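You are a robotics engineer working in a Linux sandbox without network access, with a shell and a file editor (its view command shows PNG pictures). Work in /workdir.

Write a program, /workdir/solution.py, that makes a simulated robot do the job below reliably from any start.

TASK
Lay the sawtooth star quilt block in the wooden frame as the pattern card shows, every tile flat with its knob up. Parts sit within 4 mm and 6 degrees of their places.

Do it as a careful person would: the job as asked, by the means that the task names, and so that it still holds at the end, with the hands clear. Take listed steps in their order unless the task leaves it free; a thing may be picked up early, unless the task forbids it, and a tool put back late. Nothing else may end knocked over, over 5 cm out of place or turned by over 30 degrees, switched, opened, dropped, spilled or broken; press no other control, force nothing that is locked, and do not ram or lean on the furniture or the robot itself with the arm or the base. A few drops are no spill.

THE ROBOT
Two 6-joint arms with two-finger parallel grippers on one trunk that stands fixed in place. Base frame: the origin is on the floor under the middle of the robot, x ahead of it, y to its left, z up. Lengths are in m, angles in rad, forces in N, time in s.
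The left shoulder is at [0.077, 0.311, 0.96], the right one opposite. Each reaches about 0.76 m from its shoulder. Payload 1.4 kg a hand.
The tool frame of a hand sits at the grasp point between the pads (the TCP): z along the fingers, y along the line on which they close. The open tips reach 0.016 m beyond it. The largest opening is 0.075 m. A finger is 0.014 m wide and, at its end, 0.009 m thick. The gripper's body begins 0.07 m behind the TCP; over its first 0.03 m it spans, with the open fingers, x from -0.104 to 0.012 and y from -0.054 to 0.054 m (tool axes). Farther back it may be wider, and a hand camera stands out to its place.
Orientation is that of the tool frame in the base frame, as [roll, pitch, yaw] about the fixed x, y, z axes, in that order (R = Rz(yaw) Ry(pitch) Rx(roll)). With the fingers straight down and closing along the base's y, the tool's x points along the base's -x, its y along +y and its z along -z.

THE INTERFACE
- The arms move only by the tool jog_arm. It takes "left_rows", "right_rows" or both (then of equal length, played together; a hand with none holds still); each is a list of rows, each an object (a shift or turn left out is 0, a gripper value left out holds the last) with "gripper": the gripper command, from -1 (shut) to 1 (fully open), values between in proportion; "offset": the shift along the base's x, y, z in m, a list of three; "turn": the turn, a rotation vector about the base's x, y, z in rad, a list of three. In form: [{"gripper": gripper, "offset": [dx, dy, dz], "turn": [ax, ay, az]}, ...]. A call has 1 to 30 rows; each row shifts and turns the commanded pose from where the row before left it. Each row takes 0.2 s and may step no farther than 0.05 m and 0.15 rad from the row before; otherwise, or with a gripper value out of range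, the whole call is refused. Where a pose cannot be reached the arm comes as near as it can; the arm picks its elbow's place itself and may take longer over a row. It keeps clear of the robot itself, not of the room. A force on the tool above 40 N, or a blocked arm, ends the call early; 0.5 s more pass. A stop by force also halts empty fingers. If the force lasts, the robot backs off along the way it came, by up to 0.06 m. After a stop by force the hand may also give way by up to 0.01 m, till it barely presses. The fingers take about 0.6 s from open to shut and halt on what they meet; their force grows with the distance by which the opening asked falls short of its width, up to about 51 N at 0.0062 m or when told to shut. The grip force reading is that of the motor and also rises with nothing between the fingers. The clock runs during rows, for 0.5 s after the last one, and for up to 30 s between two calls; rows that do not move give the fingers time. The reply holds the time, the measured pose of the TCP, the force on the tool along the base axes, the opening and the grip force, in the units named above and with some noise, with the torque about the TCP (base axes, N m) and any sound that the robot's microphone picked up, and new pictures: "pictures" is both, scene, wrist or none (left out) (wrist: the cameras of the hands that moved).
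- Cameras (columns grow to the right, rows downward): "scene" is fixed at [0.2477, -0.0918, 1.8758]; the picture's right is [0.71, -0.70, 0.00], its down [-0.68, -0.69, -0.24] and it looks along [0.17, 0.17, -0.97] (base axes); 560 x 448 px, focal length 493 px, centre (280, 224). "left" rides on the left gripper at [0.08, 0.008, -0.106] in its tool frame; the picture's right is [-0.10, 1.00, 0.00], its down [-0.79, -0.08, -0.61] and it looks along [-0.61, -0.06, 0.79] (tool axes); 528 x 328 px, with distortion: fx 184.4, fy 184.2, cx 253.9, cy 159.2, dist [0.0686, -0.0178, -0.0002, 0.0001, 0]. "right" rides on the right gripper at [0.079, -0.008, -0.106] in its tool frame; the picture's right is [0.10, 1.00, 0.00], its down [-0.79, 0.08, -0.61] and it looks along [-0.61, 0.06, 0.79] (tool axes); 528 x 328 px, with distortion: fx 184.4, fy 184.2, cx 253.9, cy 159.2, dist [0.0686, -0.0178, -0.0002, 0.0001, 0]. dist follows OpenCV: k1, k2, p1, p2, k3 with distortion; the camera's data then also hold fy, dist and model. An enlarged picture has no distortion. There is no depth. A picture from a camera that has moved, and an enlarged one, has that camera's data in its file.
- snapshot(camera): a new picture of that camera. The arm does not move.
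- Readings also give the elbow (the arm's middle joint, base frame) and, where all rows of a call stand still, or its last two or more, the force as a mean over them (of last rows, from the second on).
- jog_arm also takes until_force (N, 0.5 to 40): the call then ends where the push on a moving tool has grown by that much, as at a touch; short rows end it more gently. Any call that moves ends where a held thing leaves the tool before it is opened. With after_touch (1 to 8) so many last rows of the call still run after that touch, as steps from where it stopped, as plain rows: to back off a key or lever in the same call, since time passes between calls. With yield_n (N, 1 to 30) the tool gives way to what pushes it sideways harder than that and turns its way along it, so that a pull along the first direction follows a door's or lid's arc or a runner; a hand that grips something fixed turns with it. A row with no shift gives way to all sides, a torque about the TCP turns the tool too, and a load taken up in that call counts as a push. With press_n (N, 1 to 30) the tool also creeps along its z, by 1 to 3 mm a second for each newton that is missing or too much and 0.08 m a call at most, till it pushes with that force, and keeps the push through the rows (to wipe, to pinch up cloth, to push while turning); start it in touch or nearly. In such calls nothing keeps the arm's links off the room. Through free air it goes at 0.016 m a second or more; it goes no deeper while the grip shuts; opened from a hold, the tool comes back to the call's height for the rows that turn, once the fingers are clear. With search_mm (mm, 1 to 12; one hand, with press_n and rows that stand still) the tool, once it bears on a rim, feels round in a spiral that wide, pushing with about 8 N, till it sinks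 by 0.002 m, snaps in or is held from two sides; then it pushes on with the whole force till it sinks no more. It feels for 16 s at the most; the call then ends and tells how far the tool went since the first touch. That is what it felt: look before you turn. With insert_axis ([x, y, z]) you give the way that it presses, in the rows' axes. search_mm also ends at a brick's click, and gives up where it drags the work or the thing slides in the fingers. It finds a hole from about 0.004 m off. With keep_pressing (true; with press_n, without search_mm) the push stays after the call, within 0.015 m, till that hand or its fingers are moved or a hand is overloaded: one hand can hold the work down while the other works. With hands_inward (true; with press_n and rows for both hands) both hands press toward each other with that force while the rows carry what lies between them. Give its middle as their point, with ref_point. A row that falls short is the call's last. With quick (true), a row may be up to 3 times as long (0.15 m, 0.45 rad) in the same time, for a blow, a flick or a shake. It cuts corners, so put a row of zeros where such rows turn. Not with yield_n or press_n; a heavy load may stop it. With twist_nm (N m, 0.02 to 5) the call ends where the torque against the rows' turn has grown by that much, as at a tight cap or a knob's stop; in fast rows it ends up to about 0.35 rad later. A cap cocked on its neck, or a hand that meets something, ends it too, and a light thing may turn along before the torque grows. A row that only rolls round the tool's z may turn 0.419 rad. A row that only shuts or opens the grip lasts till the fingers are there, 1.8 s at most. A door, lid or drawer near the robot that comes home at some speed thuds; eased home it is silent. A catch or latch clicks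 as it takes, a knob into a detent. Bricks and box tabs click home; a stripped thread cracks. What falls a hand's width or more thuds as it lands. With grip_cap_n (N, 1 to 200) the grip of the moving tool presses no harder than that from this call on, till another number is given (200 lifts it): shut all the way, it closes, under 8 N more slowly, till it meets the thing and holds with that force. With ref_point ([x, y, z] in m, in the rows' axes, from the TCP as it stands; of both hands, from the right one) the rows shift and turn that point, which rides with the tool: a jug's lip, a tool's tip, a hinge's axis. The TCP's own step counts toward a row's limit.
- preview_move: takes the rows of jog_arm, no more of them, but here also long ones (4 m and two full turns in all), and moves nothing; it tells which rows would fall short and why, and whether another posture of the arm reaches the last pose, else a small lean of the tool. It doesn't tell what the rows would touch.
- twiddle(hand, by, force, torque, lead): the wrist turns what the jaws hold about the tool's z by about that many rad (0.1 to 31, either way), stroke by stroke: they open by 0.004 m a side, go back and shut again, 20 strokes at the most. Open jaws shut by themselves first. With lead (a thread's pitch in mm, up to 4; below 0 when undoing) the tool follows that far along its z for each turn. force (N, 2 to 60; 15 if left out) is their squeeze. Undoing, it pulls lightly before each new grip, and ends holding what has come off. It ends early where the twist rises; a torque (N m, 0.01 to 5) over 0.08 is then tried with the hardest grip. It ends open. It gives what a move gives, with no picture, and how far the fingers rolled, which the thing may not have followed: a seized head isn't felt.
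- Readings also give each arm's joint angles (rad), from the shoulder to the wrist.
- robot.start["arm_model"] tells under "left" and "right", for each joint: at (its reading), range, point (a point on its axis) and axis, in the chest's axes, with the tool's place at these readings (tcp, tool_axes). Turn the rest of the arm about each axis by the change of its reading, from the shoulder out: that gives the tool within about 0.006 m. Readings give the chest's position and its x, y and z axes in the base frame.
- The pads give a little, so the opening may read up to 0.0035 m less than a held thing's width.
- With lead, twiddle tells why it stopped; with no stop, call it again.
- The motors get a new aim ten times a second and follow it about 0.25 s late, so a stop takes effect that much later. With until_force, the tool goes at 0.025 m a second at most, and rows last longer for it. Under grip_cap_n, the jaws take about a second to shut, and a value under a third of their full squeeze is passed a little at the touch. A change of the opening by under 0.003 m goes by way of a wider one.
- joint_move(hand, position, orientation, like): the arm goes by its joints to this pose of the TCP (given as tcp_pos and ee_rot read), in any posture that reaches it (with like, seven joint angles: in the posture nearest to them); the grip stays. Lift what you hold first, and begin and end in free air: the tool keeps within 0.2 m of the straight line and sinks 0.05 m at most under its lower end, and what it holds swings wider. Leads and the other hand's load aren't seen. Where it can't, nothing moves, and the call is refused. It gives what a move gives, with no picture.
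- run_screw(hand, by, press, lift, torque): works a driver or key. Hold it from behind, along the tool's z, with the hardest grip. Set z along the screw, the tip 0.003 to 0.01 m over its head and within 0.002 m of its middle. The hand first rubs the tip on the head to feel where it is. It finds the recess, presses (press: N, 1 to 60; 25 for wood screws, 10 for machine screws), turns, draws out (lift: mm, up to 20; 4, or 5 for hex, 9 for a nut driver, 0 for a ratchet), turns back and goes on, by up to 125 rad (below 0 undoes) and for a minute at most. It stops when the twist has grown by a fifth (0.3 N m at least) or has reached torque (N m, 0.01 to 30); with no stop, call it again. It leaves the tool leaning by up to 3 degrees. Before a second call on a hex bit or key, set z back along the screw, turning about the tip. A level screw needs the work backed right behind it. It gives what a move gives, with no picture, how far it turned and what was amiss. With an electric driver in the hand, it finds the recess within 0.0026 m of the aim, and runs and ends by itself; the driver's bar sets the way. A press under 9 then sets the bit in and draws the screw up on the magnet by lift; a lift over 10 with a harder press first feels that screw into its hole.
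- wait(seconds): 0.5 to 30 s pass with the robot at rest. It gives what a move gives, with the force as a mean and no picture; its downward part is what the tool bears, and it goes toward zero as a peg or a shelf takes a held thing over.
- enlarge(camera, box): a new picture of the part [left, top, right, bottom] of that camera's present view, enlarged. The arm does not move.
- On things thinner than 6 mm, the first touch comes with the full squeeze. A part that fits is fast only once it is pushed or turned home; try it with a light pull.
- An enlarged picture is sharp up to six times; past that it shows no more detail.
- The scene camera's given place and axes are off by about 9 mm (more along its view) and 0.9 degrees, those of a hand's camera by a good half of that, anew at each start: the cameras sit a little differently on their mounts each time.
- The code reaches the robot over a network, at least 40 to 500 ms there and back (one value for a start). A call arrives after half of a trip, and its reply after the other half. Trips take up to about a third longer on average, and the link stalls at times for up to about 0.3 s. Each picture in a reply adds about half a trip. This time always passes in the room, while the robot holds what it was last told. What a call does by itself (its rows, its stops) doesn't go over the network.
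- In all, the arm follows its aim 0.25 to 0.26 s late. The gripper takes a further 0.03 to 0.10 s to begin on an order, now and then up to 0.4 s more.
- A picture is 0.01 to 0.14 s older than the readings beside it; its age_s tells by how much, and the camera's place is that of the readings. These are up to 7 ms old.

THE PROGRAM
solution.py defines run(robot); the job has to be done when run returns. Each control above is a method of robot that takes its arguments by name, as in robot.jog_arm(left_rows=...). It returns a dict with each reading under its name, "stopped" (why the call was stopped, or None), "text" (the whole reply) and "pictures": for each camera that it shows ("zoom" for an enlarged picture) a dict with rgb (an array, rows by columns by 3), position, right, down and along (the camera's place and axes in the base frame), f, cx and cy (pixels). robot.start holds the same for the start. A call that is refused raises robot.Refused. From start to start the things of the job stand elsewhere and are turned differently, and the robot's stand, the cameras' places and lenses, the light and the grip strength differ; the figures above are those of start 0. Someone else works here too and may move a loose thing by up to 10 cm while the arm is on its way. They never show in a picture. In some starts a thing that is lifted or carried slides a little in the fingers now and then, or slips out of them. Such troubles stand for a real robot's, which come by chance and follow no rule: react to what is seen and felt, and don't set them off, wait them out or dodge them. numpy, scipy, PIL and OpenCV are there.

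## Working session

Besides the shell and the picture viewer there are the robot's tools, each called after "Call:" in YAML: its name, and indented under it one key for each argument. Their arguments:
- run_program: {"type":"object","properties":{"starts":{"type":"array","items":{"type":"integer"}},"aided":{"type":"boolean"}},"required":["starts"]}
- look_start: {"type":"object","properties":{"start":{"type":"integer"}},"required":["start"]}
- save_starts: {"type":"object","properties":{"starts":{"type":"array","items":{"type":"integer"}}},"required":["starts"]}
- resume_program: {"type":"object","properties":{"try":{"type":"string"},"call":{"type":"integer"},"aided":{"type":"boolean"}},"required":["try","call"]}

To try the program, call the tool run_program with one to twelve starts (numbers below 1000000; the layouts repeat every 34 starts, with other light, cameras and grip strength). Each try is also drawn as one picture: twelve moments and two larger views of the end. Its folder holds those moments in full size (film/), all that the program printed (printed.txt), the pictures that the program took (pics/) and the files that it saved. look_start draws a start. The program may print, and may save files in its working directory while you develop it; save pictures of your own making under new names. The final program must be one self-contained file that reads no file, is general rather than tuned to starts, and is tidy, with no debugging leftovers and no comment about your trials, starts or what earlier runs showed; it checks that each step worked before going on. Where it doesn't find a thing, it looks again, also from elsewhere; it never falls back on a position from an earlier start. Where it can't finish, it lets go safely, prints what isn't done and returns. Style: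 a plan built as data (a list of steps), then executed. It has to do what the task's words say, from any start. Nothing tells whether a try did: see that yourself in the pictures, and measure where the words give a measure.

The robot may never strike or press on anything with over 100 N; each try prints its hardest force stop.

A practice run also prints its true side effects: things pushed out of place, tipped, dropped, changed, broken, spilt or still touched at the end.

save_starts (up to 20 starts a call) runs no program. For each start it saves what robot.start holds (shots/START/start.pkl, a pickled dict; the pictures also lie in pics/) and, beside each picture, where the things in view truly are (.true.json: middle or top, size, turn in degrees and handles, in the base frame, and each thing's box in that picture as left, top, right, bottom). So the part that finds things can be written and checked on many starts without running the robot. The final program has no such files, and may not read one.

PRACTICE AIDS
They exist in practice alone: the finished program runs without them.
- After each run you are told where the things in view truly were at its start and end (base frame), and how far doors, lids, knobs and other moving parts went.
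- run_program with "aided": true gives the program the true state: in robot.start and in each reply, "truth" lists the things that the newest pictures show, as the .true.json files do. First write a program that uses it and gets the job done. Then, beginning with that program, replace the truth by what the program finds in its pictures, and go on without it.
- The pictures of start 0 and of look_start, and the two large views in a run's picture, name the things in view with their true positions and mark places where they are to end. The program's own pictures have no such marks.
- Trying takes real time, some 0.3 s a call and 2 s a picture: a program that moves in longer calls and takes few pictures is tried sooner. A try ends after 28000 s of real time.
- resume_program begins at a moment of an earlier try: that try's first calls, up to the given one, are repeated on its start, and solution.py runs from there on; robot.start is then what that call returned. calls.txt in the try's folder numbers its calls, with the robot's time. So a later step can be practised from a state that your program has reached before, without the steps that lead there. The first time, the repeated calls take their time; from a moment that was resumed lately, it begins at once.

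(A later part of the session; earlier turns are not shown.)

```bash
cd /workdir && cat src/a_geometry.py src/b_things.py
```

```text
"""Lay the sawtooth star quilt block in its frame, as the pattern card shows.

The hand cameras do all the measuring: edge models of the frame and the tiles are fitted
to their pictures, so that hand, tile and frame are known relative to one another.
Poses are 4 x 4 matrices in the base frame; lengths are in m and angles in rad.
"""
from contextlib import contextmanager, suppress
from dataclasses import dataclass
from itertools import count, product

import cv2
import numpy as np
from scipy.linalg import block_diag
from scipy.optimize import minimize
from scipy.spatial.transform import Rotation

inv, norm = np.linalg.inv, np.linalg.norm
UP = np.array([0.0, 0.0, 1.0])


import sys; sys.path.insert(0, "/workdir"); from debug import dbg, record, save  #D


class Trouble(Exception):
    """A step did not work."""


# ---------------------------------------------------------------- poses

def make_pose(turn=(0, 0, 0), shift=(0, 0, 0)):
    """The pose with this rotation vector and this position."""
    pose = np.eye(4)
    pose[:3, :3] = cv2.Rodrigues(np.array(turn, float))[0]
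    pose[:3, 3] = shift
    return pose


def flat_pose(place, yaw=0.0):
    return make_pose((0, 0, yaw), place)


def apply(pose, points):
    return np.asarray(points) @ pose[:3, :3].T + pose[:3, 3]


def nudged(pose, step):
    """The pose turned about its own origin by step[:3] and shifted by step[3:]."""
    moved = make_pose(step[:3]) @ pose
    moved[:3, 3] = pose[:3, 3] + step[3:]
    return moved


def raised(pose, height):
    return make_pose(shift=(0, 0, height)) @ pose


def difference(pose, origin):
    """The step that nudges origin into pose."""
    turn = Rotation.from_matrix(pose[:3, :3] @ origin[:3, :3].T).as_rotvec()
    return np.r_[turn, pose[:3, 3] - origin[:3, 3]]


def yaw_of(pose):
    return np.arctan2(pose[1, 0] - pose[0, 1], pose[0, 0] + pose[1, 1])


def tilt_of(pose):
    return np.arccos(np.clip(pose[2, 2], -1, 1))


def apart(pose, other):
    """The level distance between two poses."""
    return norm(pose[:2, 3] - other[:2, 3])


def ring(number):
    """Level unit vectors all round."""
    angles = np.arange(number) * 2 * np.pi / number
    return np.c_[np.cos(angles), np.sin(angles), np.zeros(number)]


# ---------------------------------------------------------------- the things

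# The frame's origin is the middle of its underside; a tile's is under its knob.
FRAME_OUTER, FRAME_INNER, PLATE_HALF = 0.108, 0.091, 0.0445
FLOOR_TOP, FRAME_TOP = 0.006, 0.015
PETAL_TIP, PETAL_WAIST, PETAL_HALF, DISC_RADIUS = 0.04115, 0.0265, 0.005, 0.0169
TILE_THICK, KNOB_TOP, KNOB_RADIUS = 0.009, 0.024, 0.00595
ROUNDING, KNOB_ROUNDING = 0.0008, 0.0016
OUTLINES = {
    "square": np.array([[-1, -1], [1, -1], [1, 1], [-1, 1]]) * 0.02213,
    "small": (np.array([[0, 0], [1, 0], [0, 1]]) - (1 - 0.5 ** 0.5)) * 0.0435,
    "large": (np.array([[-1, 0], [1, 0], [0, 1]]) - [0, 2 ** 0.5 - 1]) * 0.0441,
}
KIND_OF = {"green": "square", "red": "small", "yellow": "small", "blue": "large"}
CARD_BLOCK = 0.208      # the width of the block's picture on the card
CHANNEL = (PLATE_HALF + FRAME_INNER) / 2


@dataclass(eq=False)
class Tile:
    """A loose tile."""
    colour: str
    pose: np.ndarray
    caught: bool = False    # whether it has not come along when drawn inward from here

    @property
    def kind(self):
        return KIND_OF[self.colour]

    def bodies(self):
        return [apply(self.pose, body) for body in (tile_body(self.kind), knob_body())]


@dataclass(eq=False)
class Slot:
    """A place in the block. All poses are in the frame's axes."""
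    kind: str
    pose: np.ndarray
    snug: np.ndarray = None     # the push from there that leaves the next tiles most room
    colour: str = None
    laid: np.ndarray = None     # the pose of the tile that lies there
    moves: int = 0              # how many have been spent on filling it

    def turns(self):
        """The poses in which a tile fits."""
        number = 4 if self.kind == "square" else 1
        return [self.pose @ flat_pose((0, 0, 0), quarter * np.pi / 2) for quarter in range(number)]

    def error(self, pose):
        return min((difference(pose, right) for right in self.turns()), key=norm)


def block_slots():
    """The sixteen slots, in the order of laying: corners, star points, large triangles."""
    inset = -OUTLINES["small"][0, 0] + 0.0011
    point = np.array([PLATE_HALF + inset, CHANNEL - OUTLINES["square"][2, 0] - inset + 0.0004])
    large = FRAME_INNER + OUTLINES["large"][0, 1] - 0.0013
    far_side = [("square", (CHANNEL, CHANNEL), 0, (0.0017, 0.0017)),
                ("small", point, -90, (-0.0012, 0.0026)),
                ("small", point * [1, -1], 0, (-0.0012, -0.0026)),
                ("large", (large, 0), 90, (0, 0))]
    sides = [flat_pose((0, 0, 0), quarter * np.pi / 2) for quarter in range(4)]
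    return [Slot(kind, side @ flat_pose((*place, FLOOR_TOP), np.radians(yaw)), apply(side, (*snug, 0)))
            for kind, place, yaw, snug in far_side for side in sides]


def square_outline(half, middle=(0, 0, 0)):
    return np.sign(OUTLINES["square"]) * half + np.asarray(middle)[:2]


def underside(kind, pose):
    """The lower corners of a tile at this pose."""
    return apply(pose, tile_body(kind)[:len(OUTLINES[kind])])


def gap(outline, other):
    """How far two convex outlines are apart; below zero, how far they overlap."""
    widest = -np.inf
    for first, second in ((outline, other), (other, outline)):
        sides = np.roll(first, -1, 0) - first
        outs = sides[:, ::-1] * [1, -1] / norm(sides, axis=1)[:, None]
        widest = max(widest, ((second[None] - first[:, None]) * outs[:, None]).sum(2).min(1).max())
    return widest


def prism(outline, bottom, top):
    return np.vstack([np.c_[outline, np.full(len(outline), z)] for z in (bottom, top)])


def tile_body(kind):
    return prism(OUTLINES[kind], 0, TILE_THICK)


def knob_body():
    return prism(ring(16)[:, :2] * KNOB_RADIUS, TILE_THICK, KNOB_TOP)


# What a picture shows across an edge, going outward: any step, the first step after a plain face,
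# a darkening, the end of a colour, or the same but good for a rough fit only.
STEP, FACE_ENDS, DARKER, COLOUR_ENDS, ROUGH = range(5)


def edge(start, end, outward, number, mark):
    """Samples of a straight edge, one a row: point, tangent, outward direction and mark."""
    start, end = np.asarray(start, float), np.asarray(end, float)
    points = start + (end - start) * ((np.arange(number) + 1) / (number + 1))[:, None]
    return np.c_[points, np.tile(np.r_[end - start, outward, mark], (number, 1))]


def rounded(rows, first, second, eye, radius=ROUNDING):
    """Move the samples of an edge between two faces to where eye sees it, since it is rounded."""
    axis = rows[:, :3] - radius * (first + second) / (1 + first @ second)
    rays = eye - axis
    outline = (rays @ first > 0) != (rays @ second > 0)
    normals = np.where(outline[:, None], np.cross(rows[:, 3:6], rays), first + second)
    normals *= (np.sign(normals @ (first + second)) / norm(normals, axis=1))[:, None]
    return np.c_[axis + radius * normals, rows[:, 3:]]


def circle(radius, height, number, mark):
    """Samples of a level circle, seen from outside: its middle is outward."""
    outs = ring(number)
    return np.c_[outs * radius + UP * height, np.cross(UP, outs), -outs, np.full(number, mark)]


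def frame_edges(eye):
    """The frame's edges that can be seen from eye; its colour is "pale"."""
    rows = [circle(DISC_RADIUS, FRAME_TOP, 24, STEP)]
    for out in ring(4):
        def side(half, z, outward, number, mark):
            middle, along = out * half + UP * z, np.cross(UP, out) * half
            return edge(middle - along, middle + along, outward, number, mark)

        rows.append(side(PLATE_HALF, FRAME_TOP, out, 24, COLOUR_ENDS))
        for half, wall in ((FRAME_INNER, -out), (FRAME_OUTER, out)):
            wall_seen = (eye - half * out) @ wall > 0
            rows += [rounded(side(half, FRAME_TOP, wall, 36, FACE_ENDS), wall, UP, eye),
                     side(half, FLOOR_TOP if wall_seen else FRAME_TOP, -wall, 36, ROUGH)]
    return np.vstack([*rows, PETALS])


PETALS = np.vstack([edge(out * PETAL_WAIST + across * PETAL_HALF + UP * FRAME_TOP,
                         out * PETAL_TIP + UP * FRAME_TOP, -across, 3, COLOUR_ENDS)
                    for out in ring(16) for across in (np.cross(UP, out), np.cross(out, UP))])


def tile_edges(kind, eye, sunk=False):
    """A tile's edges that can be seen from eye.

    Of a tile that is sunk in the frame only the top and the knob count; its sides are in shadow."""
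    corners = np.c_[OUTLINES[kind], np.zeros(len(OUTLINES[kind]))]
    sides = np.roll(corners, -1, 0) - corners
    outs = np.cross(sides, UP) / norm(sides, axis=1)[:, None]
    facing = ((eye - corners) * outs).sum(1) / norm(eye)
    top, rows = UP * TILE_THICK, []
    for i, (corner, side, out) in enumerate(zip(corners, sides, outs)):
        number, seen = round(norm(side) / 0.0022), facing[i] > 0
        if sunk or not 0 < facing[i] < 0.12:
            mark = (DARKER if sunk else STEP) if seen else COLOUR_ENDS
            rows.append(rounded(edge(corner + top, corner + side + top, out, number, mark), out, UP, eye))
        if seen and not sunk:
            rows.append(rounded(edge(corner, corner + side, -UP, number, COLOUR_ENDS), out, -UP, eye))
        if seen != (facing[i - 1] > 0) and not sunk:
            upright = edge(corner, corner + top, -side if seen else sides[i - 1], 3, COLOUR_ENDS)
            rows.append(rounded(upright, out, outs[i - 1], eye))
    rows = np.vstack(rows)
    knob = knob_edges(eye)
    behind = knob[:, :3] + (knob[:, :3] - eye) * ((knob[:, 2:3] - TILE_THICK) / (eye[2] - knob[:, 2:3]))
    knob[(((behind[:, None] - corners) * outs).sum(2) < -0.001).all(1), 9] = COLOUR_ENDS
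    return np.vstack([rows[~behind_knob(rows[:, :3], eye)], knob])


def knob_edges(eye):
    """The outline of a tile's knob as seen from eye."""
    toward = np.r_[eye[:2], 0] / norm(eye[:2])
    foot, head = circle(KNOB_RADIUS, TILE_THICK, 20, STEP), circle(KNOB_RADIUS, KNOB_TOP, 20, STEP)
    rows = [foot[foot[:, :3] @ toward > 0]]
    rows += [rounded(row[None], -row[6:9], UP, eye, KNOB_ROUNDING) for row in head[head[:, :3] @ toward < 0]]
    for across in (np.cross(UP, toward), np.cross(toward, UP)):
        line = across * KNOB_RADIUS + UP * [[TILE_THICK], [KNOB_TOP - KNOB_ROUNDING]]
        rows.append(edge(*line, -across, 7, STEP))
    return np.vstack(rows)


def behind_knob(points, eye):
    """Which points of a tile its own knob hides from eye."""
    rays = eye - points
    nearest = -(points[:, :2] * rays[:, :2]).sum(1) / (rays[:, :2] ** 2).sum(1)
    spots = points + rays * np.clip(nearest, 0, (KNOB_TOP - points[:, 2]) / rays[:, 2])[:, None]
    return norm(spots[:, :2], axis=1) < KNOB_RADIUS + 0.001
```

```bash
cd /workdir && cat src/c_vision.py
```

```text
# ---------------------------------------------------------------- pictures

def colour_measure(rgb, name):
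    """How much each pixel is of a tile colour (0 to 1), or how white, or pale: white and not brown."""
    if name == "white":
        return rgb.min(-1) / 100
    if name == "pale":
        return rgb.min(-1) / 100 - np.clip(rgb @ [16, -32, 16] / (rgb.sum(-1) + 30), 0, 0.7)
    r, g, b = np.moveaxis(rgb / (rgb.max(-1, keepdims=True) + 12), -1, 0)
    if name == "blue":
        excess = (np.minimum(b - r, 2 * (b - g)) - 0.22) / 0.24
    elif name == "green":
        excess = (np.minimum(g - r, g - b) - 0.14) / 0.16
    elif name == "red":
        excess = (r - g - abs(g - b) - 0.35) / 0.24
    else:
        excess = (g - b - np.maximum(r - g, 2 * (g - r)) - 0.29) / 0.24
    return np.clip(excess + 0.5, 0, 1)


class View:
    """An undistorted picture, its camera's pose and the parts of it that are hidden."""

    def __init__(self, picture, camera, hand=None):
        self.rgb = cv2.GaussianBlur(picture["rgb"].astype(np.float32), (0, 0), 0.7)
        self.f = picture["f"]
        self.centre = np.array([picture["cx"], picture["cy"]]) - 0.5
        self.camera, self.hand = camera, hand
        self.hidden = np.zeros(self.rgb.shape[:2], np.uint8)
        self.measures = {}

    def measure(self, name):
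        if name not in self.measures:
            self.measures[name] = colour_measure(self.rgb, name).astype(np.float32)
        return self.measures[name]

    def local(self, points):
        return (np.asarray(points) - self.camera[:3, 3]) @ self.camera[:3, :3]

    def project(self, points):
        local = self.local(points)
        return local[..., :2] / np.maximum(local[..., 2:], 0.01) * self.f + self.centre

    def on_level(self, pixel, height):
        """Where a pixel's ray meets the level plane at this height."""
        ray = self.camera[:3, :3] @ np.r_[(pixel - self.centre) / self.f, 1]
        return self.camera[:3, 3] + ray * (height - self.camera[2, 3]) / min(ray[2], -1e-3)

    def sample(self, image, pixels, outside=0):
        return cv2.remap(image, pixels.astype(np.float32), None, cv2.INTER_LINEAR,
                         borderValue=[outside] * 3)

    def sees(self, pixels):
        """Which pixels of a two-dimensional array are in the picture and not hidden."""
        return self.sample(self.hidden, pixels, 255) == 0

    def covering(self, bodies):
        """The hidden parts together with these convex bodies."""
        hidden = self.hidden.copy()
        for body in bodies:
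            fill(hidden, self.project(body), 255, 2)
        return hidden


def fill(image, pixels, value, margin=0):
    """Paint the convex hull of the pixels."""
    hull = cv2.convexHull(np.round(np.clip(pixels, -9000, 9000) * 16).astype(np.int32))
    cv2.fillConvexPoly(image, hull, value, shift=4)
    if margin:
        cv2.polylines(image, [hull], True, value, 2 * margin, shift=4)


def across_edges(view, pose, edges):
    """The pixels of an edge model's samples and their outward normals in the picture."""
    pixels = view.project(apply(pose, edges[:, :3]))
    tangents = view.project(apply(pose, edges[:, :3] + 1e-3 * edges[:, 3:6])) - pixels
    outward = view.project(apply(pose, edges[:, :3] + 1e-3 * edges[:, 6:9])) - pixels
    normals = tangents[:, ::-1] * [1, -1] / (norm(tangents, axis=1)[:, None] + 1e-12)
    return pixels, normals * np.where((normals * outward).sum(1) < 0, -1, 1)[:, None]


def find_edges(view, pose, edges, reach, colour, hidden, fine):
    """Search across each sample of an edge model for the kind of edge that its mark names.

    A fine search ends on the steepest step of the picture itself, which no threshold shifts.
    Gives the visible samples, their normals, the pixels found and which were found."""
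    pixels, normals = across_edges(view, pose, edges)
    offsets = np.arange(-reach - 1.5, reach + 1.6, 0.5)
    lines = pixels[:, None] + normals[:, None] * offsets[:, None]
    clear = view.sample(hidden, lines, 255) == 0
    visible = clear[:, len(offsets) // 2]
    rgb, measure = view.sample(view.rgb, lines), view.sample(view.measure(colour), lines)
    steps = norm(rgb[:, :-4] - rgb[:, 4:], axis=2) / 60
    darker, fall = (rgb[:, :-4].max(2) - rgb[:, 4:].max(2)) / 60, measure[:, :-4] - measure[:, 4:]
    rows, marks = np.arange(len(edges)), edges[:, 9].astype(int)
    signs = np.stack([steps, steps, darker, fall, fall])[marks, rows] * (clear[:, :-4] & clear[:, 4:])
    sharp = steps if fine else signs
    before, peak, after = sharp[:, :-2], sharp[:, 1:-1], sharp[:, 2:]
    offsets, signs = offsets[3:-3], signs[:, 1:-1]
    peaks = (peak >= before) & (peak > after) & (signs > np.maximum(0.3 * signs.max(1, keepdims=True), 0.12))
    scores = peaks * np.where(marks[:, None] == FACE_ENDS, reach + 1 - offsets, signs * (1 - 0.4 * (offsets / reach) ** 2))
    best = scores.argmax(1)
    shifts = 0.25 * (before - after) / np.minimum(before - 2 * peak + after, -1e-6)
    found = scores[rows, best] > 0
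    targets = pixels + normals * (found * (offsets[best] + shifts[rows, best]))[:, None]
    return edges[visible, :3], normals[visible], targets[visible], found[visible]


@dataclass
class Fit:
    pose: np.ndarray
    support: float          # the share of the visible edge samples that the picture bears out
    samples: int
    information: np.ndarray


def fit_model(view, pose, edges_from, colour, reach, slack, hidden=None):
    """Fit an edge model's pose, coarse to fine. slack: how far it may be off, by axis."""
    hidden = view.hidden if hidden is None else hidden
    guess, stiffness = pose, np.diag(1 / np.square(slack))
    stages = [(reach * share, False) for share in (1, 0.7, 0.5, 0.3, 0.15) if reach * share > 3.5]
    for reach, fine in stages + [(3.5, False), (3.5, True), (2.5, True), (1.5, True), (1.5, True)]:
        reach = round(reach * 2) / 2
        edges = edges_from(apply(inv(pose), view.camera[:3, 3]))
        edges = edges[edges[:, 9] <= COLOUR_ENDS if fine else edges[:, 9] >= COLOUR_ENDS]
        points, normals, targets, found = find_edges(view, pose, edges, reach, colour, hidden, fine)
        if found.sum() < 12:
            return Fit(pose, 0.0, 0, stiffness)
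        scale = reach / 4
        for _ in range(4):
            world = apply(pose, points)
            local = view.local(world)
            errors = ((view.project(world) - targets) * normals).sum(1)
            slopes = np.c_[normals, -(normals * local[:, :2]).sum(1) / local[:, 2]]
            slopes = slopes * view.f / local[:, 2:] @ view.camera[:3, :3].T
            jacobian = np.c_[np.cross(world - pose[:3, 3], slopes), slopes]
            weights = found / (scale ** 2 + errors ** 2) / 4
            information = jacobian.T * weights @ jacobian
            pull = jacobian.T @ (weights * errors) + stiffness @ difference(pose, guess)
            pose = nudged(pose, -np.linalg.solve(information + stiffness, pull))
    return Fit(pose, float(np.mean(found & (abs(errors) < 0.8))), len(points), information)


def slack_of(tilt, yaw, level, height):
    return np.array([tilt, tilt, yaw, level, level, height])


def fit_from_afar(view, guess, edges_from, colour, error, slack, hidden):
    """Fit a model from a guess that is off by about error, trying several starts."""
    reach = error * view.f / norm(view.local(guess[:3, 3]))
    edges = edges_from(apply(inv(guess), view.camera[:3, 3]))
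    edges = edges[edges[:, 9] >= COLOUR_ENDS]
    pixels, outward = across_edges(view, guess, edges)
    spread = np.linspace(-reach, reach, 25)
    shifts = np.stack(np.meshgrid(spread, spread), -1).reshape(-1, 1, 2)
    soft = cv2.GaussianBlur(view.measure(colour), (0, 0), max(reach / 14, 1))
    falls = view.sample(soft, pixels + shifts - 3 * outward) - view.sample(soft, pixels + shifts + 3 * outward)
    scores = (falls * (view.sample(hidden, pixels + shifts, 255) == 0)).sum(1)
    shift = view.camera[:3, :2] @ shifts[scores.argmax(), 0] * view.local(guess[:3, 3])[2] / view.f
    shifted = nudged(guess, np.r_[0, 0, 0, shift])
    fits = [fit_model(view, start, edges_from, colour, max(reach * share, 4), slack, hidden)
            for start, share in ((shifted, 0.2), (shifted, 0.5), (guess, 0.3))]
    return max(fits, key=lambda fit: fit.support * fit.samples)


def fit_frame(view, guess, error, bodies=()):
    """The frame's pose; the bodies hide parts of it."""
    slack = slack_of(3 * error, 0.1, 2 * error, 2 * error)
    return fit_from_afar(view, guess, frame_edges, "pale", error, slack, view.covering(bodies))


def spot_frame(view, height):
    """A rough pose of the frame, by the best match of its sunflower plate seen from above."""
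    cell = 0.002
    template = np.zeros((240, 240), np.float32)
    fill(template, ring(4)[:, :2] @ [[1, 1], [-1, 1]] * PLATE_HALF / cell * 4 + 119.5, 1.0)
    cv2.circle(template, (120, 120), int(0.033 / cell * 4), 0.0, -1)
    xs, ys = np.arange(0.1, 0.9, cell), np.arange(-0.6, 0.6, cell)
    grid = np.stack([*np.meshgrid(xs, ys), np.full((len(ys), len(xs)), height + FRAME_TOP)], -1)
    pixels = view.project(grid)
    above = np.where(view.sees(pixels), view.sample(view.measure("white"), pixels), 0.9)
    best = (-np.inf, None)
    for yaw in np.arange(-45, 45, 7.5):
        turned = cv2.warpAffine(template, cv2.getRotationMatrix2D((119.5, 119.5), -yaw, 1), (240, 240))
        turned = cv2.resize(turned, (60, 60), interpolation=cv2.INTER_AREA)
        scores = cv2.matchTemplate(above.astype(np.float32), turned, cv2.TM_CCOEFF_NORMED)
        _, score, _, (i, j) = cv2.minMaxLoc(scores)
        if score > best[0]:
            best = (score, flat_pose((xs[i] + 29.5 * cell, ys[j] + 29.5 * cell, height), np.radians(yaw)))
    return best[1]


def tile_mask(view, body, pose, shape, origin=0, zoom=1):
    """A tile's picture: 1 on its body, -1 on its knob, 0 elsewhere."""
    mask = np.zeros(shape, np.float32)
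    for part, value in ((body, 1), (knob_body(), -1)):
        fill(mask, (view.project(apply(pose, part)) - origin) * zoom, value)
    return mask


def fit_tile(view, colour, guess, error, slack, hidden=None, sunk=False):
    """A tile's pose. Its support also counts the colour on its top and the lack of it on its knob."""
    kind = KIND_OF[colour]
    reach = error * view.f / norm(view.local(guess[:3, 3]))
    fit = fit_model(view, guess, lambda eye: tile_edges(kind, eye, sunk), colour, reach, slack, hidden)
    if fit.samples:
        mask = tile_mask(view, tile_body(kind)[-len(OUTLINES[kind]):], fit.pose, view.hidden.shape)
        mask[(view.hidden if hidden is None else hidden) > 0] = 0
        coloured = view.measure(colour) > 0.5
        fit.support *= coloured[mask > 0].sum() / max((mask > 0).sum(), 1)
        fit.support *= 1 - coloured[mask < 0].sum() / max((mask < 0).sum(), 1)
    return fit


def fit_flat(view, colour, guess, error, hidden=None, sunk=False):
    """The pose of a tile that lies in the same plane as the guess.

    A tile's own size tells its distance poorly, so the fit is slid along the line of sight into that plane."""
    fit = fit_tile(view, colour, guess, error, slack_of(1e-4, 0.1, 0.005, 0.005), hidden, sunk)
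    top = apply(inv(guess) @ fit.pose, UP * TILE_THICK)
    sight = top - apply(inv(guess), view.camera[:3, 3])
    fit.pose[:3, 3] += guess[:3, :3] @ sight * (TILE_THICK - top[2]) / sight[2]
    return fit


def fit_loose(view, colour, guesses, error, slack, sunk):
    """The best fit of a loose tile. One that fits poorly may lie close behind a step, and so look sunk."""
    def best(top_only):
        fits = [fit_tile(view, colour, guess, error, slack, sunk=top_only) for guess in guesses]
        return max(fits, key=lambda fit: fit.support)

    fit = best(sunk)
    if sunk or fit.support > 0.7:
        return fit
    top = best(True)
    top.support -= 0.1
    return top if top.support > fit.support else fit


def spot_tile(view, colour, place, within, sunk):
    """The best fit of a tile of this colour that lies, in any pose, near place."""
    kind = KIND_OF[colour]
    depth, middle = view.local(place)[2], view.project(place)
    zoom = depth / view.f / 0.0016
    half, extra = 36, int(within / 0.0016)
    size = 2 * (half + extra) + 1
    pixels = (np.stack(np.meshgrid(*[np.arange(size)] * 2), -1) - half - extra) / zoom + middle
    patch = (2 * view.sample(view.measure(colour), pixels) - 1) * view.sees(pixels)
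    guesses = []
    for tilt in [np.zeros(3), *(ring(6) * 0.42)]:
        for yaw in np.arange(0, np.pi / 2 if kind == "square" else 2 * np.pi, np.pi / 12):
            pose = nudged(flat_pose(place, yaw), np.r_[tilt, 0, 0, 0])
            if apply(inv(pose), view.camera[:3, 3])[2] < 2 * KNOB_TOP:
                continue
            mask = tile_mask(view, tile_body(kind), pose, (2 * half + 1,) * 2, middle - half / zoom, zoom)
            mask -= 0.5 * (cv2.dilate(abs(mask), np.ones((5, 5))) - abs(mask))
            _, score, _, corner = cv2.minMaxLoc(cv2.matchTemplate(patch, mask, cv2.TM_CCORR))
            shift = view.camera[:3, :2] @ (np.array(corner) - extra) * 0.0016
            guesses.append((score / norm(mask) * (0.95 if tilt.any() else 1),
                            nudged(pose, np.r_[0, 0, 0, shift])))
    guesses.sort(key=lambda guess: -guess[0])
    poses = [pose for _, pose in guesses[:10]] or [flat_pose(place)]
    return fit_loose(view, colour, poses, 0.006, slack_of(0.4, 0.5, 0.03, 0.025), sunk)


def colour_patches(view, colour, height, hidden):
    """Where patches of a colour and of about a tile's size lie, taken to be at this height."""
    mask = ((view.measure(colour) > 0.5) & (hidden == 0)).astype(np.uint8)
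    mask = cv2.morphologyEx(mask, cv2.MORPH_OPEN, np.ones((2, 2), np.uint8))
    _, _, stats, middles = cv2.connectedComponentsWithStats(mask)
    places = []
    for pixels, middle in zip(stats[1:, cv2.CC_STAT_AREA], middles[1:]):
        place = view.on_level(middle, height)
        if 0.00016 < pixels * (view.local(place)[2] / view.f) ** 2 < 0.008:
            places.append(place)
    return places


def many_coloured(view):
    """The outlines of the patches in which at least three of the tiles' colours meet."""
    masks = np.array([view.measure(colour) > 0.5 for colour in KIND_OF])
    joined = cv2.morphologyEx(masks.any(0).astype(np.uint8), cv2.MORPH_CLOSE, np.ones((5, 5), np.uint8))
    outlines = []
    for contour in cv2.findContours(joined, cv2.RETR_EXTERNAL, cv2.CHAIN_APPROX_NONE)[0]:
        inside = cv2.drawContours(np.zeros_like(joined), [contour], 0, 1, -1) > 0
        if inside.sum() > 250 and (masks[:, inside].mean(1) > 0.05).sum() >= 3:
            outlines.append(cv2.convexHull(contour)[:, 0].astype(np.float32))
    return sorted(outlines, key=cv2.contourArea, reverse=True)


def read_block(view, outline, slots):
    """The card's pose (x up, z out of its face) and the colour it shows in each slot, or None."""
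    corners = cv2.approxPolyDP(outline, 0.03 * cv2.arcLength(outline, True), True)[:, 0]
    if len(corners) != 4:
        return None
    corners = corners[::-1] if cv2.contourArea(corners, True) > 0 else corners
    block = np.c_[square_outline(CARD_BLOCK / 2), np.zeros(4)]
    lens = np.array([[view.f, 0, view.centre[0]], [0, view.f, view.centre[1]], [0, 0, 1]])
    _, turn, shift = cv2.solvePnP(block, corners.astype(float), lens, None, flags=cv2.SOLVEPNP_SQPNP)
    card = view.camera @ make_pose(turn, shift[:, 0])
    card = max((card @ flat_pose((0, 0, 0), quarter * np.pi / 2) for quarter in range(4)), key=lambda pose: pose[2, 0])
    colours = []
    for slot in slots:
        spots = (slot.pose[:3, 3] + ring(12) * 0.0095) * [1, 1, 0] * CARD_BLOCK / (2 * FRAME_INNER)
        pixels = view.project(apply(card, spots))[None]
        shares = {colour: view.sample(view.measure(colour), pixels).mean()
                  for colour in KIND_OF if KIND_OF[colour] == slot.kind}
        colours.append(max(shares, key=shares.get))
        if shares[colours[-1]] < 0.5:
            return None
    return (card, colours) if all(colours.count(colour) == 4 for colour in KIND_OF) else None
```

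```bash
cd /workdir && cat src/d_arm.py
```

```text
# ---------------------------------------------------------------- the arms

# Joints, from the trunk out: swing, shoulder, elbow, wrist pitch, wrist yaw, wrist roll.
ROOTS = {"left": np.array([0.06, 0.3, 0.96]), "right": np.array([0.06, -0.3, 0.96])}
OUTWARD = {"left": 1, "right": -1}
SHOULDER_OUT, UPPER_ARM, FOREARM, WRIST, STRAIGHT = 0.02, 0.264, 0.2522, 0.074, 0.2402
WRIST_TO_TCP = np.array([0.044, 0.0, 0.1663])
LOWER = np.array([-2.3, -1.3, STRAIGHT + 0.1, -1.46, -1.4, -1.96])
UPPER = np.array([2.3, 1.98, 2.85, 1.46, 1.4, 1.96])
SWING, SHOULDER, ELBOW, PITCH = range(4)
WELL_BENT, STRETCHED = 1.3, 1.0    # the straighter the elbow, the less finely it can be set

# A joint at rest sticks until its aim is farther off than its friction band. A brief pulse
# of the aim past a threshold moves it by a share of the excess; the first two need two rows.
BAND = np.array([0.007, 0.029, 0.017, 0.021, 0.017, 0.016])
BAND_MIDDLE = np.array([0, -0.003, -0.004, 0, 0, 0])
PULSE_THRESHOLD = np.array([0.009, 0.038, 0.028, 0.029, 0.026, 0.024])
PULSE_SHARE = np.array([0.8, 1.1, 0.5, 0.4, 0.35, 0.5])
PULSE_SCATTER = np.array([0.0015, 0.0025, 0.003, 0.0012, 0.0015, 0.0015])
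PULSE_LONG = np.array([1, 1, 0, 0, 0, 0])
PULSE_LIMIT = 0.026
PLAY = np.array([0.003, 0, 0, 0, 0, 0])     # how far each link lags behind its motor, either way

# The hand, in the tool frame. A finger: (z, x of its far edge, thickness), from the tip back.
FINGER = [(0.016, -0.0061, 0.0027), (-0.01, -0.0254, 0.0074), (-0.07, -0.07, 0.031)]
FINGER_NEAR = 0.0061
PALM = prism(np.array([[-0.104, -0.054], [0.012, -0.054], [0.012, 0.054], [-0.104, 0.054]]), -0.1, -0.07)
CAMERA = np.array([[x, y, z] for x, z in ((0.095, -0.094), (0.108, -0.111)) for y in (-0.03, 0, 0.03)])
WIDEST = 0.075


def hand_pose(place, heading, lean):
    """The fingers point down and, by lean, toward heading; the camera is behind them."""
    return flat_pose(place, heading) @ make_pose((0, np.pi - lean, 0))


def forward(side, joints):
    swing, upper, elbow, pitch, yaw, roll = joints
    angles = np.array([upper, upper + elbow - STRAIGHT, upper + elbow + pitch])
    links = np.array([UPPER_ARM, FOREARM, WRIST])
    wrist = (SHOULDER_OUT + links @ np.sin(angles), 0, links @ np.cos(angles))
    return (flat_pose(ROOTS[side], swing) @ make_pose((0, angles[2], 0), wrist) @ make_pose((-yaw, 0, 0))
            @ make_pose((0, 0, roll)) @ make_pose(shift=WRIST_TO_TCP))


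def inverse(side, hands):
    """The joints for one or many poses; out of reach, the elbow is bent the wrong way."""
    axes = hands[..., :3, :3]
    x, y, z = np.moveaxis(hands[..., :3, 3] - axes @ WRIST_TO_TCP - ROOTS[side], -1, 0)
    swing = np.arctan2(y, x)
    cos, sin = np.cos(swing)[..., None], np.sin(swing)[..., None]
    ahead, left = cos * axes[..., 0, :] + sin * axes[..., 1, :], cos * axes[..., 1, :] - sin * axes[..., 0, :]
    down = np.arctan2(ahead[..., 2], axes[..., 2, 2]) % (2 * np.pi)
    out, z = np.hypot(x, y) - SHOULDER_OUT - WRIST * np.sin(down), z - WRIST * np.cos(down)
    stretch = (out ** 2 + z ** 2 - UPPER_ARM ** 2 - FOREARM ** 2) / (2 * UPPER_ARM * FOREARM)
    bend = np.arccos(np.clip(stretch, -1, 1)) - np.maximum(stretch - 1, 0)
    upper = np.arctan2(out, z) - np.arctan2(FOREARM * np.sin(bend), UPPER_ARM + FOREARM * np.cos(bend))
    return np.stack([swing, upper, bend + STRAIGHT, down - upper - bend - STRAIGHT,
                     np.arcsin(np.clip(left[..., 2], -1, 1)), np.arctan2(left[..., 0], left[..., 1])], -1)


def reach_to(place):
    """The level distance of a place from the nearer arm's root."""
    return min(norm((place - root)[:2]) for root in ROOTS.values())


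def within_limits(joints, leeway):
    return np.clip(joints, LOWER - leeway, UPPER + leeway)


def gravity_levers(joints):
    """Roughly how the arm's weight bears on each joint."""
    upper, elbow, pitch = np.moveaxis(joints[..., 1:4], -1, 0)
    hand = 0.15 * np.sin(upper + elbow + pitch)
    fore = hand + 0.38 * np.sin(upper + elbow - STRAIGHT)
    return np.stack([0 * hand, fore + 0.53 * np.sin(upper), fore, hand, 0 * hand, 0 * hand], -1)


def finger_bodies(width):
    """Convex pieces of both fingers, in the tool frame."""
    slices = [[(x, width / 2 + y, z) for x in (far, FINGER_NEAR) for y in (0, thick)] for z, far, thick in FINGER]
    return [np.array(slices[i] + slices[i + 1]) * [1, sign, 1] for i in (0, 1) for sign in (1, -1)]


def off_stand(hands):
    """How far hands stay out of the space that the robot's own stand takes."""
    axes, places = np.swapaxes(hands[..., :3, :3], -1, -2), hands[..., None, :3, 3]
    camera, palm = CAMERA @ axes + places, PALM @ axes + places
    return np.minimum(np.maximum(camera[..., 0] - 0.162, camera[..., 2] - 0.862).min(-1),
                      palm[..., 0].min(-1) - 0.175)


def finger_edges(width):
    """The outline of the open fingers as their own camera sees it."""
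    (tip, far, thick), (back, back_far, back_thick) = FINGER[:2]
    corners = np.array([(back_far, 0, back), (far, 0, tip), (FINGER_NEAR, 0, tip), (FINGER_NEAR, thick, tip),
                        (FINGER_NEAR, back_thick, back)]) + [0, width / 2, 0]
    inward = np.array([(0, 1, 0), (0, 1, 0), (0, 0, -1), (0, -1, 0)])
    return np.vstack([edge(corners[i] * mirror, corners[i + 1] * mirror, inward[i] * mirror, number, COLOUR_ENDS)
                      for mirror in ([1, 1, 1], [1, -1, 1]) for i, number in enumerate((20, 10, 4, 20))])


class Calibration:
    """A Kalman filter over the small errors of both arms and over the frame's pose."""

    ARM_SPREAD = np.r_[0.004, 0.004, 0.004, 0.045, 0.025, 0.04, 0, 0.005, 0.017, 0.045, 0, 0,
                       np.repeat([0.004, 0.0005, 0.009, 0.003], 3)]
    PARTS = {"left": slice(0, 24), "right": slice(24, 48)}
    NOISE = np.repeat([0.003, 0.001], 3)

    def __init__(self):
        self.state = np.r_[np.zeros(48), 0.45, 0.0, 0.75, 0.0]
        self.covariance = np.diag(np.r_[self.ARM_SPREAD, self.ARM_SPREAD, 0.3, 0.3, 0.02, 1.0] ** 2)

    def errors(self, side, state=None):
        """An arm's joint offsets, its sag, and the misplacement of its tool and of its root.

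        The fingertips' place is read truer than their direction, so the root's place makes up for the wrist's pitch."""
        own = (self.state if state is None else state)[self.PARTS[side]]
        shift = own[21:] + (0.29 * own[PITCH], 0, 0)
        root = make_pose(own[18:21], ROOTS[side] + shift) @ make_pose(shift=-ROOTS[side])
        return own[:6], own[6:12], make_pose(own[12:15], own[15:18]), root

    def hand(self, side, joints, state=None):
        """Where the hand truly is when the joints read so."""
        offsets, sag, tool, root = self.errors(side, state)
        return root @ forward(side, joints + offsets + sag * gravity_levers(joints)) @ tool

    def joints(self, side, hands):
        offsets, sag, tool, root = self.errors(side)
        joints = inverse(side, inv(root) @ hands @ inv(tool)) - offsets
        return joints - sag * gravity_levers(joints)

    def frame(self, state=None):
        *place, yaw = (self.state if state is None else state)[48:]
        return flat_pose(place, yaw)

    def learn(self, side, joints, view, fit):
        """Take in one sight of the frame."""
        seen = inv(view.hand) @ fit.pose

        def miss(state):
            return difference(self.hand(side, joints, state) @ seen, self.frame(state))

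        error = miss(self.state)
        slopes = np.array([miss(self.state + step) - error for step in np.eye(52) * 1e-6]).T / 1e-6
        noise = np.diag(self.NOISE ** 2) + 4 * inv(fit.information)
        wander = [0.001, 0.001, 0, 0.006]
        spread = slopes @ self.covariance @ slopes.T + noise
        if error @ np.linalg.solve(spread, error) > 30:
            wander = [0.1, 0.1, 0, 0.5]
        self.covariance[48:, 48:] += np.diag(np.square(wander))
        gain = self.covariance @ slopes.T @ inv(slopes @ self.covariance @ slopes.T + noise)
        self.state = self.state - gain @ error
        self.covariance = self.covariance - gain @ slopes @ self.covariance


class Link:
    """The robot, with its newest readings."""

    def __init__(self, robot):
        self.robot, self.readings = robot, robot.start

    def call(self, control, **arguments):
        try:
            reply = getattr(self.robot, control)(**arguments)
        except self.robot.Refused as refusal:
            raise Trouble(f"{control} was refused: {refusal}") from None
        if "left_tcp_pos" in reply:
            self.readings = reply
        return reply


def camera_pose(picture):
    axes = np.array([picture["right"], picture["down"], picture["along"]]).T
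    return make_pose(Rotation.from_matrix(axes).as_rotvec(), picture["position"])


class Arm:
    """One arm: moves that allow for its joints' friction, its gripper and its camera."""

    def __init__(self, link, side, calibration):
        self.link, self.side, self.calibration = link, side, calibration
        picture = link.readings["pictures"][side]
        self.mount = inv(self.read_pose()) @ camera_pose(picture)
        self.lens, self.picture_size = picture, picture["rgb"].shape[1::-1]
        self.motors = self.joints = inverse(side, self.read_pose())
        self.aim, self.aim_sure = self.motors, False        # the commanded joints
        self.thresholds = np.array([PULSE_THRESHOLD] * 2)
        self.tile = self.grip = None    # the held tile and its pose in the tool frame

    def read_pose(self):
        turn = Rotation.from_euler("xyz", self.link.readings[f"{self.side}_ee_rot"])
        return make_pose(turn.as_rotvec(), self.link.readings[f"{self.side}_tcp_pos"])

    def call(self, control, **arguments):
        """Use one of the robot's controls, and note where the motors and the links then stand."""
        reply = self.link.call(control, **arguments)
        self.motors = inverse(self.side, self.read_pose())
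        self.joints = np.clip(self.joints, self.motors - PLAY, self.motors + PLAY)
        return reply

    @property
    def hand(self):
        return self.calibration.hand(self.side, self.joints)

    @property
    def width(self):
        return self.link.readings[f"{self.side}_gripper_width"]

    @property
    def gripping(self):
        """Whether the fingers stand as on a knob."""
        return 0.006 < self.width < 0.016

    def joints_for(self, hand):
        return within_limits(self.calibration.joints(self.side, hand), 0.03)

    def jacobian(self, point):
        """How a pose that rides with the tool moves with each joint."""
        joints, here = self.joints, self.hand @ point
        return np.array([difference(self.calibration.hand(self.side, joints + step) @ point, here)
                         for step in np.eye(6) * 1e-5]).T / 1e-5

    def take_command(self):
        """Give the arm an absolute aim where it stands; rows only count from the last aim."""
        aim = within_limits(self.motors + BAND_MIDDLE, 0.09)
        pose = forward(self.side, aim)
        with suppress(Trouble):
            self.call("joint_move", hand=self.side, position=pose[:3, 3].tolist(),
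                      orientation=Rotation.from_matrix(pose[:3, :3]).as_euler("xyz").tolist(),
                      like=list(self.link.readings[f"{self.side}_joint angles"]))
            self.aim, self.aim_sure = aim, True
        dbg("take command", self.side, self.aim_sure)  #D

    def rows_to(self, aim):
        """The fewest rows that take the commanded joints evenly to aim."""
        for parts in count(1):
            poses = [forward(self.side, joints) for joints in np.linspace(self.aim, aim, parts + 1)]
            steps = list(map(difference, poses[1:], poses))
            if all(norm(step[:3]) < 0.148 and norm(step[3:]) < 0.049 for step in steps):
                self.aim = aim
                return [{"turn": step[:3].tolist(), "offset": step[3:].tolist()} for step in steps]

    def send(self, aims, width=None):
        """Play joint aims, a row each. Tells why the arm stopped or fell short, if it did."""
        if not self.aim_sure:
            self.take_command()
        rows = [row for aim in aims for row in self.rows_to(within_limits(aim, 0.09))]
        if width is not None:
            rows[0]["gripper"] = 2 * width / WIDEST - 1
        for first in range(0, len(rows), 30):
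            reply = self.call("jog_arm", **{f"{self.side}_rows": rows[first:first + 30]})
            mishap = reply["stopped"] or ("out of reach" if "out of reach" in reply["text"] else None)
            if mishap:
                dbg("STOP", self.side, mishap[:200], [l[:250] for l in reply["text"].splitlines() if "out of reach" in l], self.joints)  #D
                self.aim, self.aim_sure = self.motors, False
                return mishap
        return None

    def set_width(self, width):
        self.send([self.motors + BAND_MIDDLE] * 3, width)

    def follow(self, path, width=None, pace=1.0):
        """Move through a finely spaced joint path, each aim led by the joint's friction."""
        poses = [forward(self.side, joints) for joints in path]
        steps = np.array(list(map(difference, poses[1:], poses)))
        lengths = np.maximum(norm(steps[:, :3], axis=1) / 0.11, norm(steps[:, 3:], axis=1) / 0.036) / pace
        lengths = np.r_[0, np.cumsum(lengths + 1e-9)]
        speeds = np.array([0.5] + [1] * int(np.ceil(max(lengths[-1] - 1.35, 0))) + [0.6, 0.25])
        marks = np.cumsum(speeds) / speeds.sum() * lengths[-1]
        rows = np.array([np.interp(marks, lengths, joint) for joint in path.T]).T
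        leads = (BAND + PLAY) * np.clip(np.diff(rows, axis=0, prepend=path[:1]) / 0.0003, -1, 1)
        aims = rows + BAND_MIDDLE + leads
        stopped = self.send([*aims, aims[-1]], width)
        record("moves", side=self.side, start=path[0], goal=path[-1], lead=leads[-1], aim=aims[-1], q=self.joints, stopped=stopped, last=rows[-1] - rows[-2])  #D
        if stopped and norm(difference(self.read_pose(), poses[-1])[3:]) > 0.02:
            raise Trouble(f"the {self.side} arm was stopped: {stopped}")

    def straight(self, start, end):
        """The joint path on which the hand goes straight between two poses."""
        step = difference(end, start)
        return self.joints_for(np.array([nudged(start, step * share) for share in np.linspace(0, 1, 9)]))

    def slide(self, hand, width=None):
        """A short, slow, straight move."""
        path = self.straight(self.hand, hand)
        self.follow(np.vstack([self.joints, path[1:]]), width, 0.5)

    def lowest(self, hand):
        bodies = [*finger_bodies(self.width)[:2], PALM, CAMERA]
        if self.tile:
            bodies.append(apply(self.grip, tile_body(self.tile.kind)))
        return apply(hand, np.vstack(bodies))[:, 2].min()

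    def travel(self, hand, clearance, width=None):
        """Go up to where all of the hand is above clearance, across, and down to a pose."""
        def above(pose):
            return raised(pose, max(clearance - self.lowest(pose), 0))

        up, down = self.straight(self.hand, above(self.hand)), self.straight(above(hand), hand)
        across = np.linspace(up[-1], down[0], 40)
        for joints in across[1:-1]:
            for _ in range(3):
                passing = self.calibration.hand(self.side, joints)
                joints[SHOULDER] -= max(clearance - self.lowest(passing), 0) / 0.45
                joints[[ELBOW, PITCH]] += np.array([-1, 1]) * max(0.008 - off_stand(passing), 0) / 0.2
        self.follow(np.vstack([self.joints, up[1:], across, down]), width)

    def pulse(self, step, free=True):
        """Turn the joints by a few milliradians each; in free air, learn their thresholds from it."""
        step = step / max(1, abs(step).max() / PULSE_LIMIT)
        step = step + (step != 0) * (np.sign(step) * PLAY + self.joints - self.motors)
        start, which = self.motors, ((step > 0).astype(int), np.arange(6))
        swing = np.sign(step) * self.thresholds[which] + step / PULSE_SHARE
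        middle = start + BAND_MIDDLE
        self.send([middle, middle + swing * PULSE_LONG, middle + swing, middle])
        if free and start[ELBOW] > STRETCHED:
            short = (step - (self.motors - start)) * np.sign(step) / PULSE_SHARE
            self.thresholds[which] += np.clip(0.5 * short, -0.004, 0.004)
            self.thresholds = np.clip(self.thresholds, 0.4 * PULSE_THRESHOLD, PULSE_THRESHOLD + 0.025)
        record("pulses", side=self.side, start=start, step=step, swing=swing, got=self.motors - start, free=free)  #D

    def heave(self, height):
        """Raise or lower the hand a little by the shoulder alone, whose arc is true whatever the friction."""
        self.pulse(np.eye(6)[SHOULDER] * height / self.jacobian(np.eye(4))[5, SHOULDER], free=False)

    def trim(self, point, goal, weights, pulses=4, free=True):
        """Pulse a pose that rides with the tool toward goal, till its weighted error is under 1.

        Each pulse uses the set of joints that promises the least error, their scatter included."""
        for _ in range(pulses):
            error = weights @ difference(goal, self.hand @ point)
            if norm(error) < 1:
                break
            slopes = weights @ self.jacobian(point)
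            options = []
            for used in np.ndindex(*[2] * 6):
                part = slopes * used
                step = np.linalg.solve(part.T @ part + np.eye(6) / 0.04 ** 2, part.T @ error)
                cost = norm(error - part @ step) ** 2 + norm(part * PULSE_SCATTER) ** 2 + norm(step / 0.04) ** 2
                options.append((cost, step))
            step = min(options, key=lambda option: option[0])[1]
            if not step.any():
                break
            self.pulse(step, free)

    def look(self, toward=None, span=None):
        """A picture: the whole, or a part span pixels wide about a place in the tool frame."""
        size = np.array(self.picture_size)
        box = [0, 0, *size.tolist()]
        if toward is not None:
            local = apply(inv(self.mount), toward)
            middle = local[:2] / max(local[2], 0.01) * self.lens["f"] + [self.lens["cx"], self.lens["cy"]]
            part = size * np.clip(span / size[0], 1 / 6, 1)
            corner = np.clip(middle - part / 2, 0, size - part)
            box = np.r_[corner, corner + part].astype(int).tolist()
        picture = self.call("enlarge", camera=self.side, box=box)["pictures"]["zoom"]
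        hand = self.hand
        view = View(picture, hand @ self.mount, hand)
        view.hidden = view.covering([apply(hand, body) for body in [*finger_bodies(self.width), PALM]])
        record("views", side=self.side, q=self.joints, width=self.width, picture=picture, camera=view.camera, hand=hand, grip=self.grip, frame=self.calibration.frame(), time=self.link.readings["time_s"])  #D
        return view

    def look_at(self, place, size):
        """A picture of about this size around a place."""
        toward = apply(inv(self.hand), place)
        return self.look(toward, size * self.lens["f"] / apply(inv(self.mount), toward)[2])

    def sight_held(self, view):
        """The fit of the held tile in the tool frame, taken to lie in the plane that it had."""
        fit = fit_flat(view, self.tile.colour, view.hand @ self.grip, 0.003)
        fit.pose = inv(view.hand) @ fit.pose
        dbg("held", fit.support, fit.samples, 1000 * difference(fit.pose, self.grip), self.width)  #D
        return fit

    def check_grip(self, view=None):
        """Make sure that the tile is still held and, with a picture, that it has not slid.

        The picture also refines what it tells whatever the tile's distance: its yaw and its place sideways."""
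        if not self.gripping:
            raise Trouble(f"the {self.tile.colour} tile has left the fingers")
        fit = view and self.sight_held(view)
        if fit and fit.support > 0.3:
            slip = difference(fit.pose, self.grip)
            if norm(slip[:3]) > 0.06 or norm(slip[3:]) > 0.0011:
                self.grip = fit.pose
                raise Trouble(f"the {self.tile.colour} tile has slid in the fingers")
            self.grip = nudged(self.grip, slip * [0.5, 0.5, 0.5, 0, 0.5, 0])

    def find_fingers(self):
        """Correct the camera's place on the hand by where it sees the open fingers."""
        view = self.look((0, 0, 0.005), 200)
        edges = finger_edges(self.width)
        slack = np.repeat([0.004, 0.02], 3)
        fit = fit_from_afar(view, view.hand, lambda eye: edges, "white", 0.016, slack, 0 * view.hidden)
        dbg("fingers", self.side, fit.support, 1000 * (inv(view.hand) @ fit.pose)[:3, 3])  #D
        if fit.support < 0.8:
            return False
        self.mount[:3, 3] -= (inv(view.hand) @ fit.pose)[:3, 3]
        return True
```

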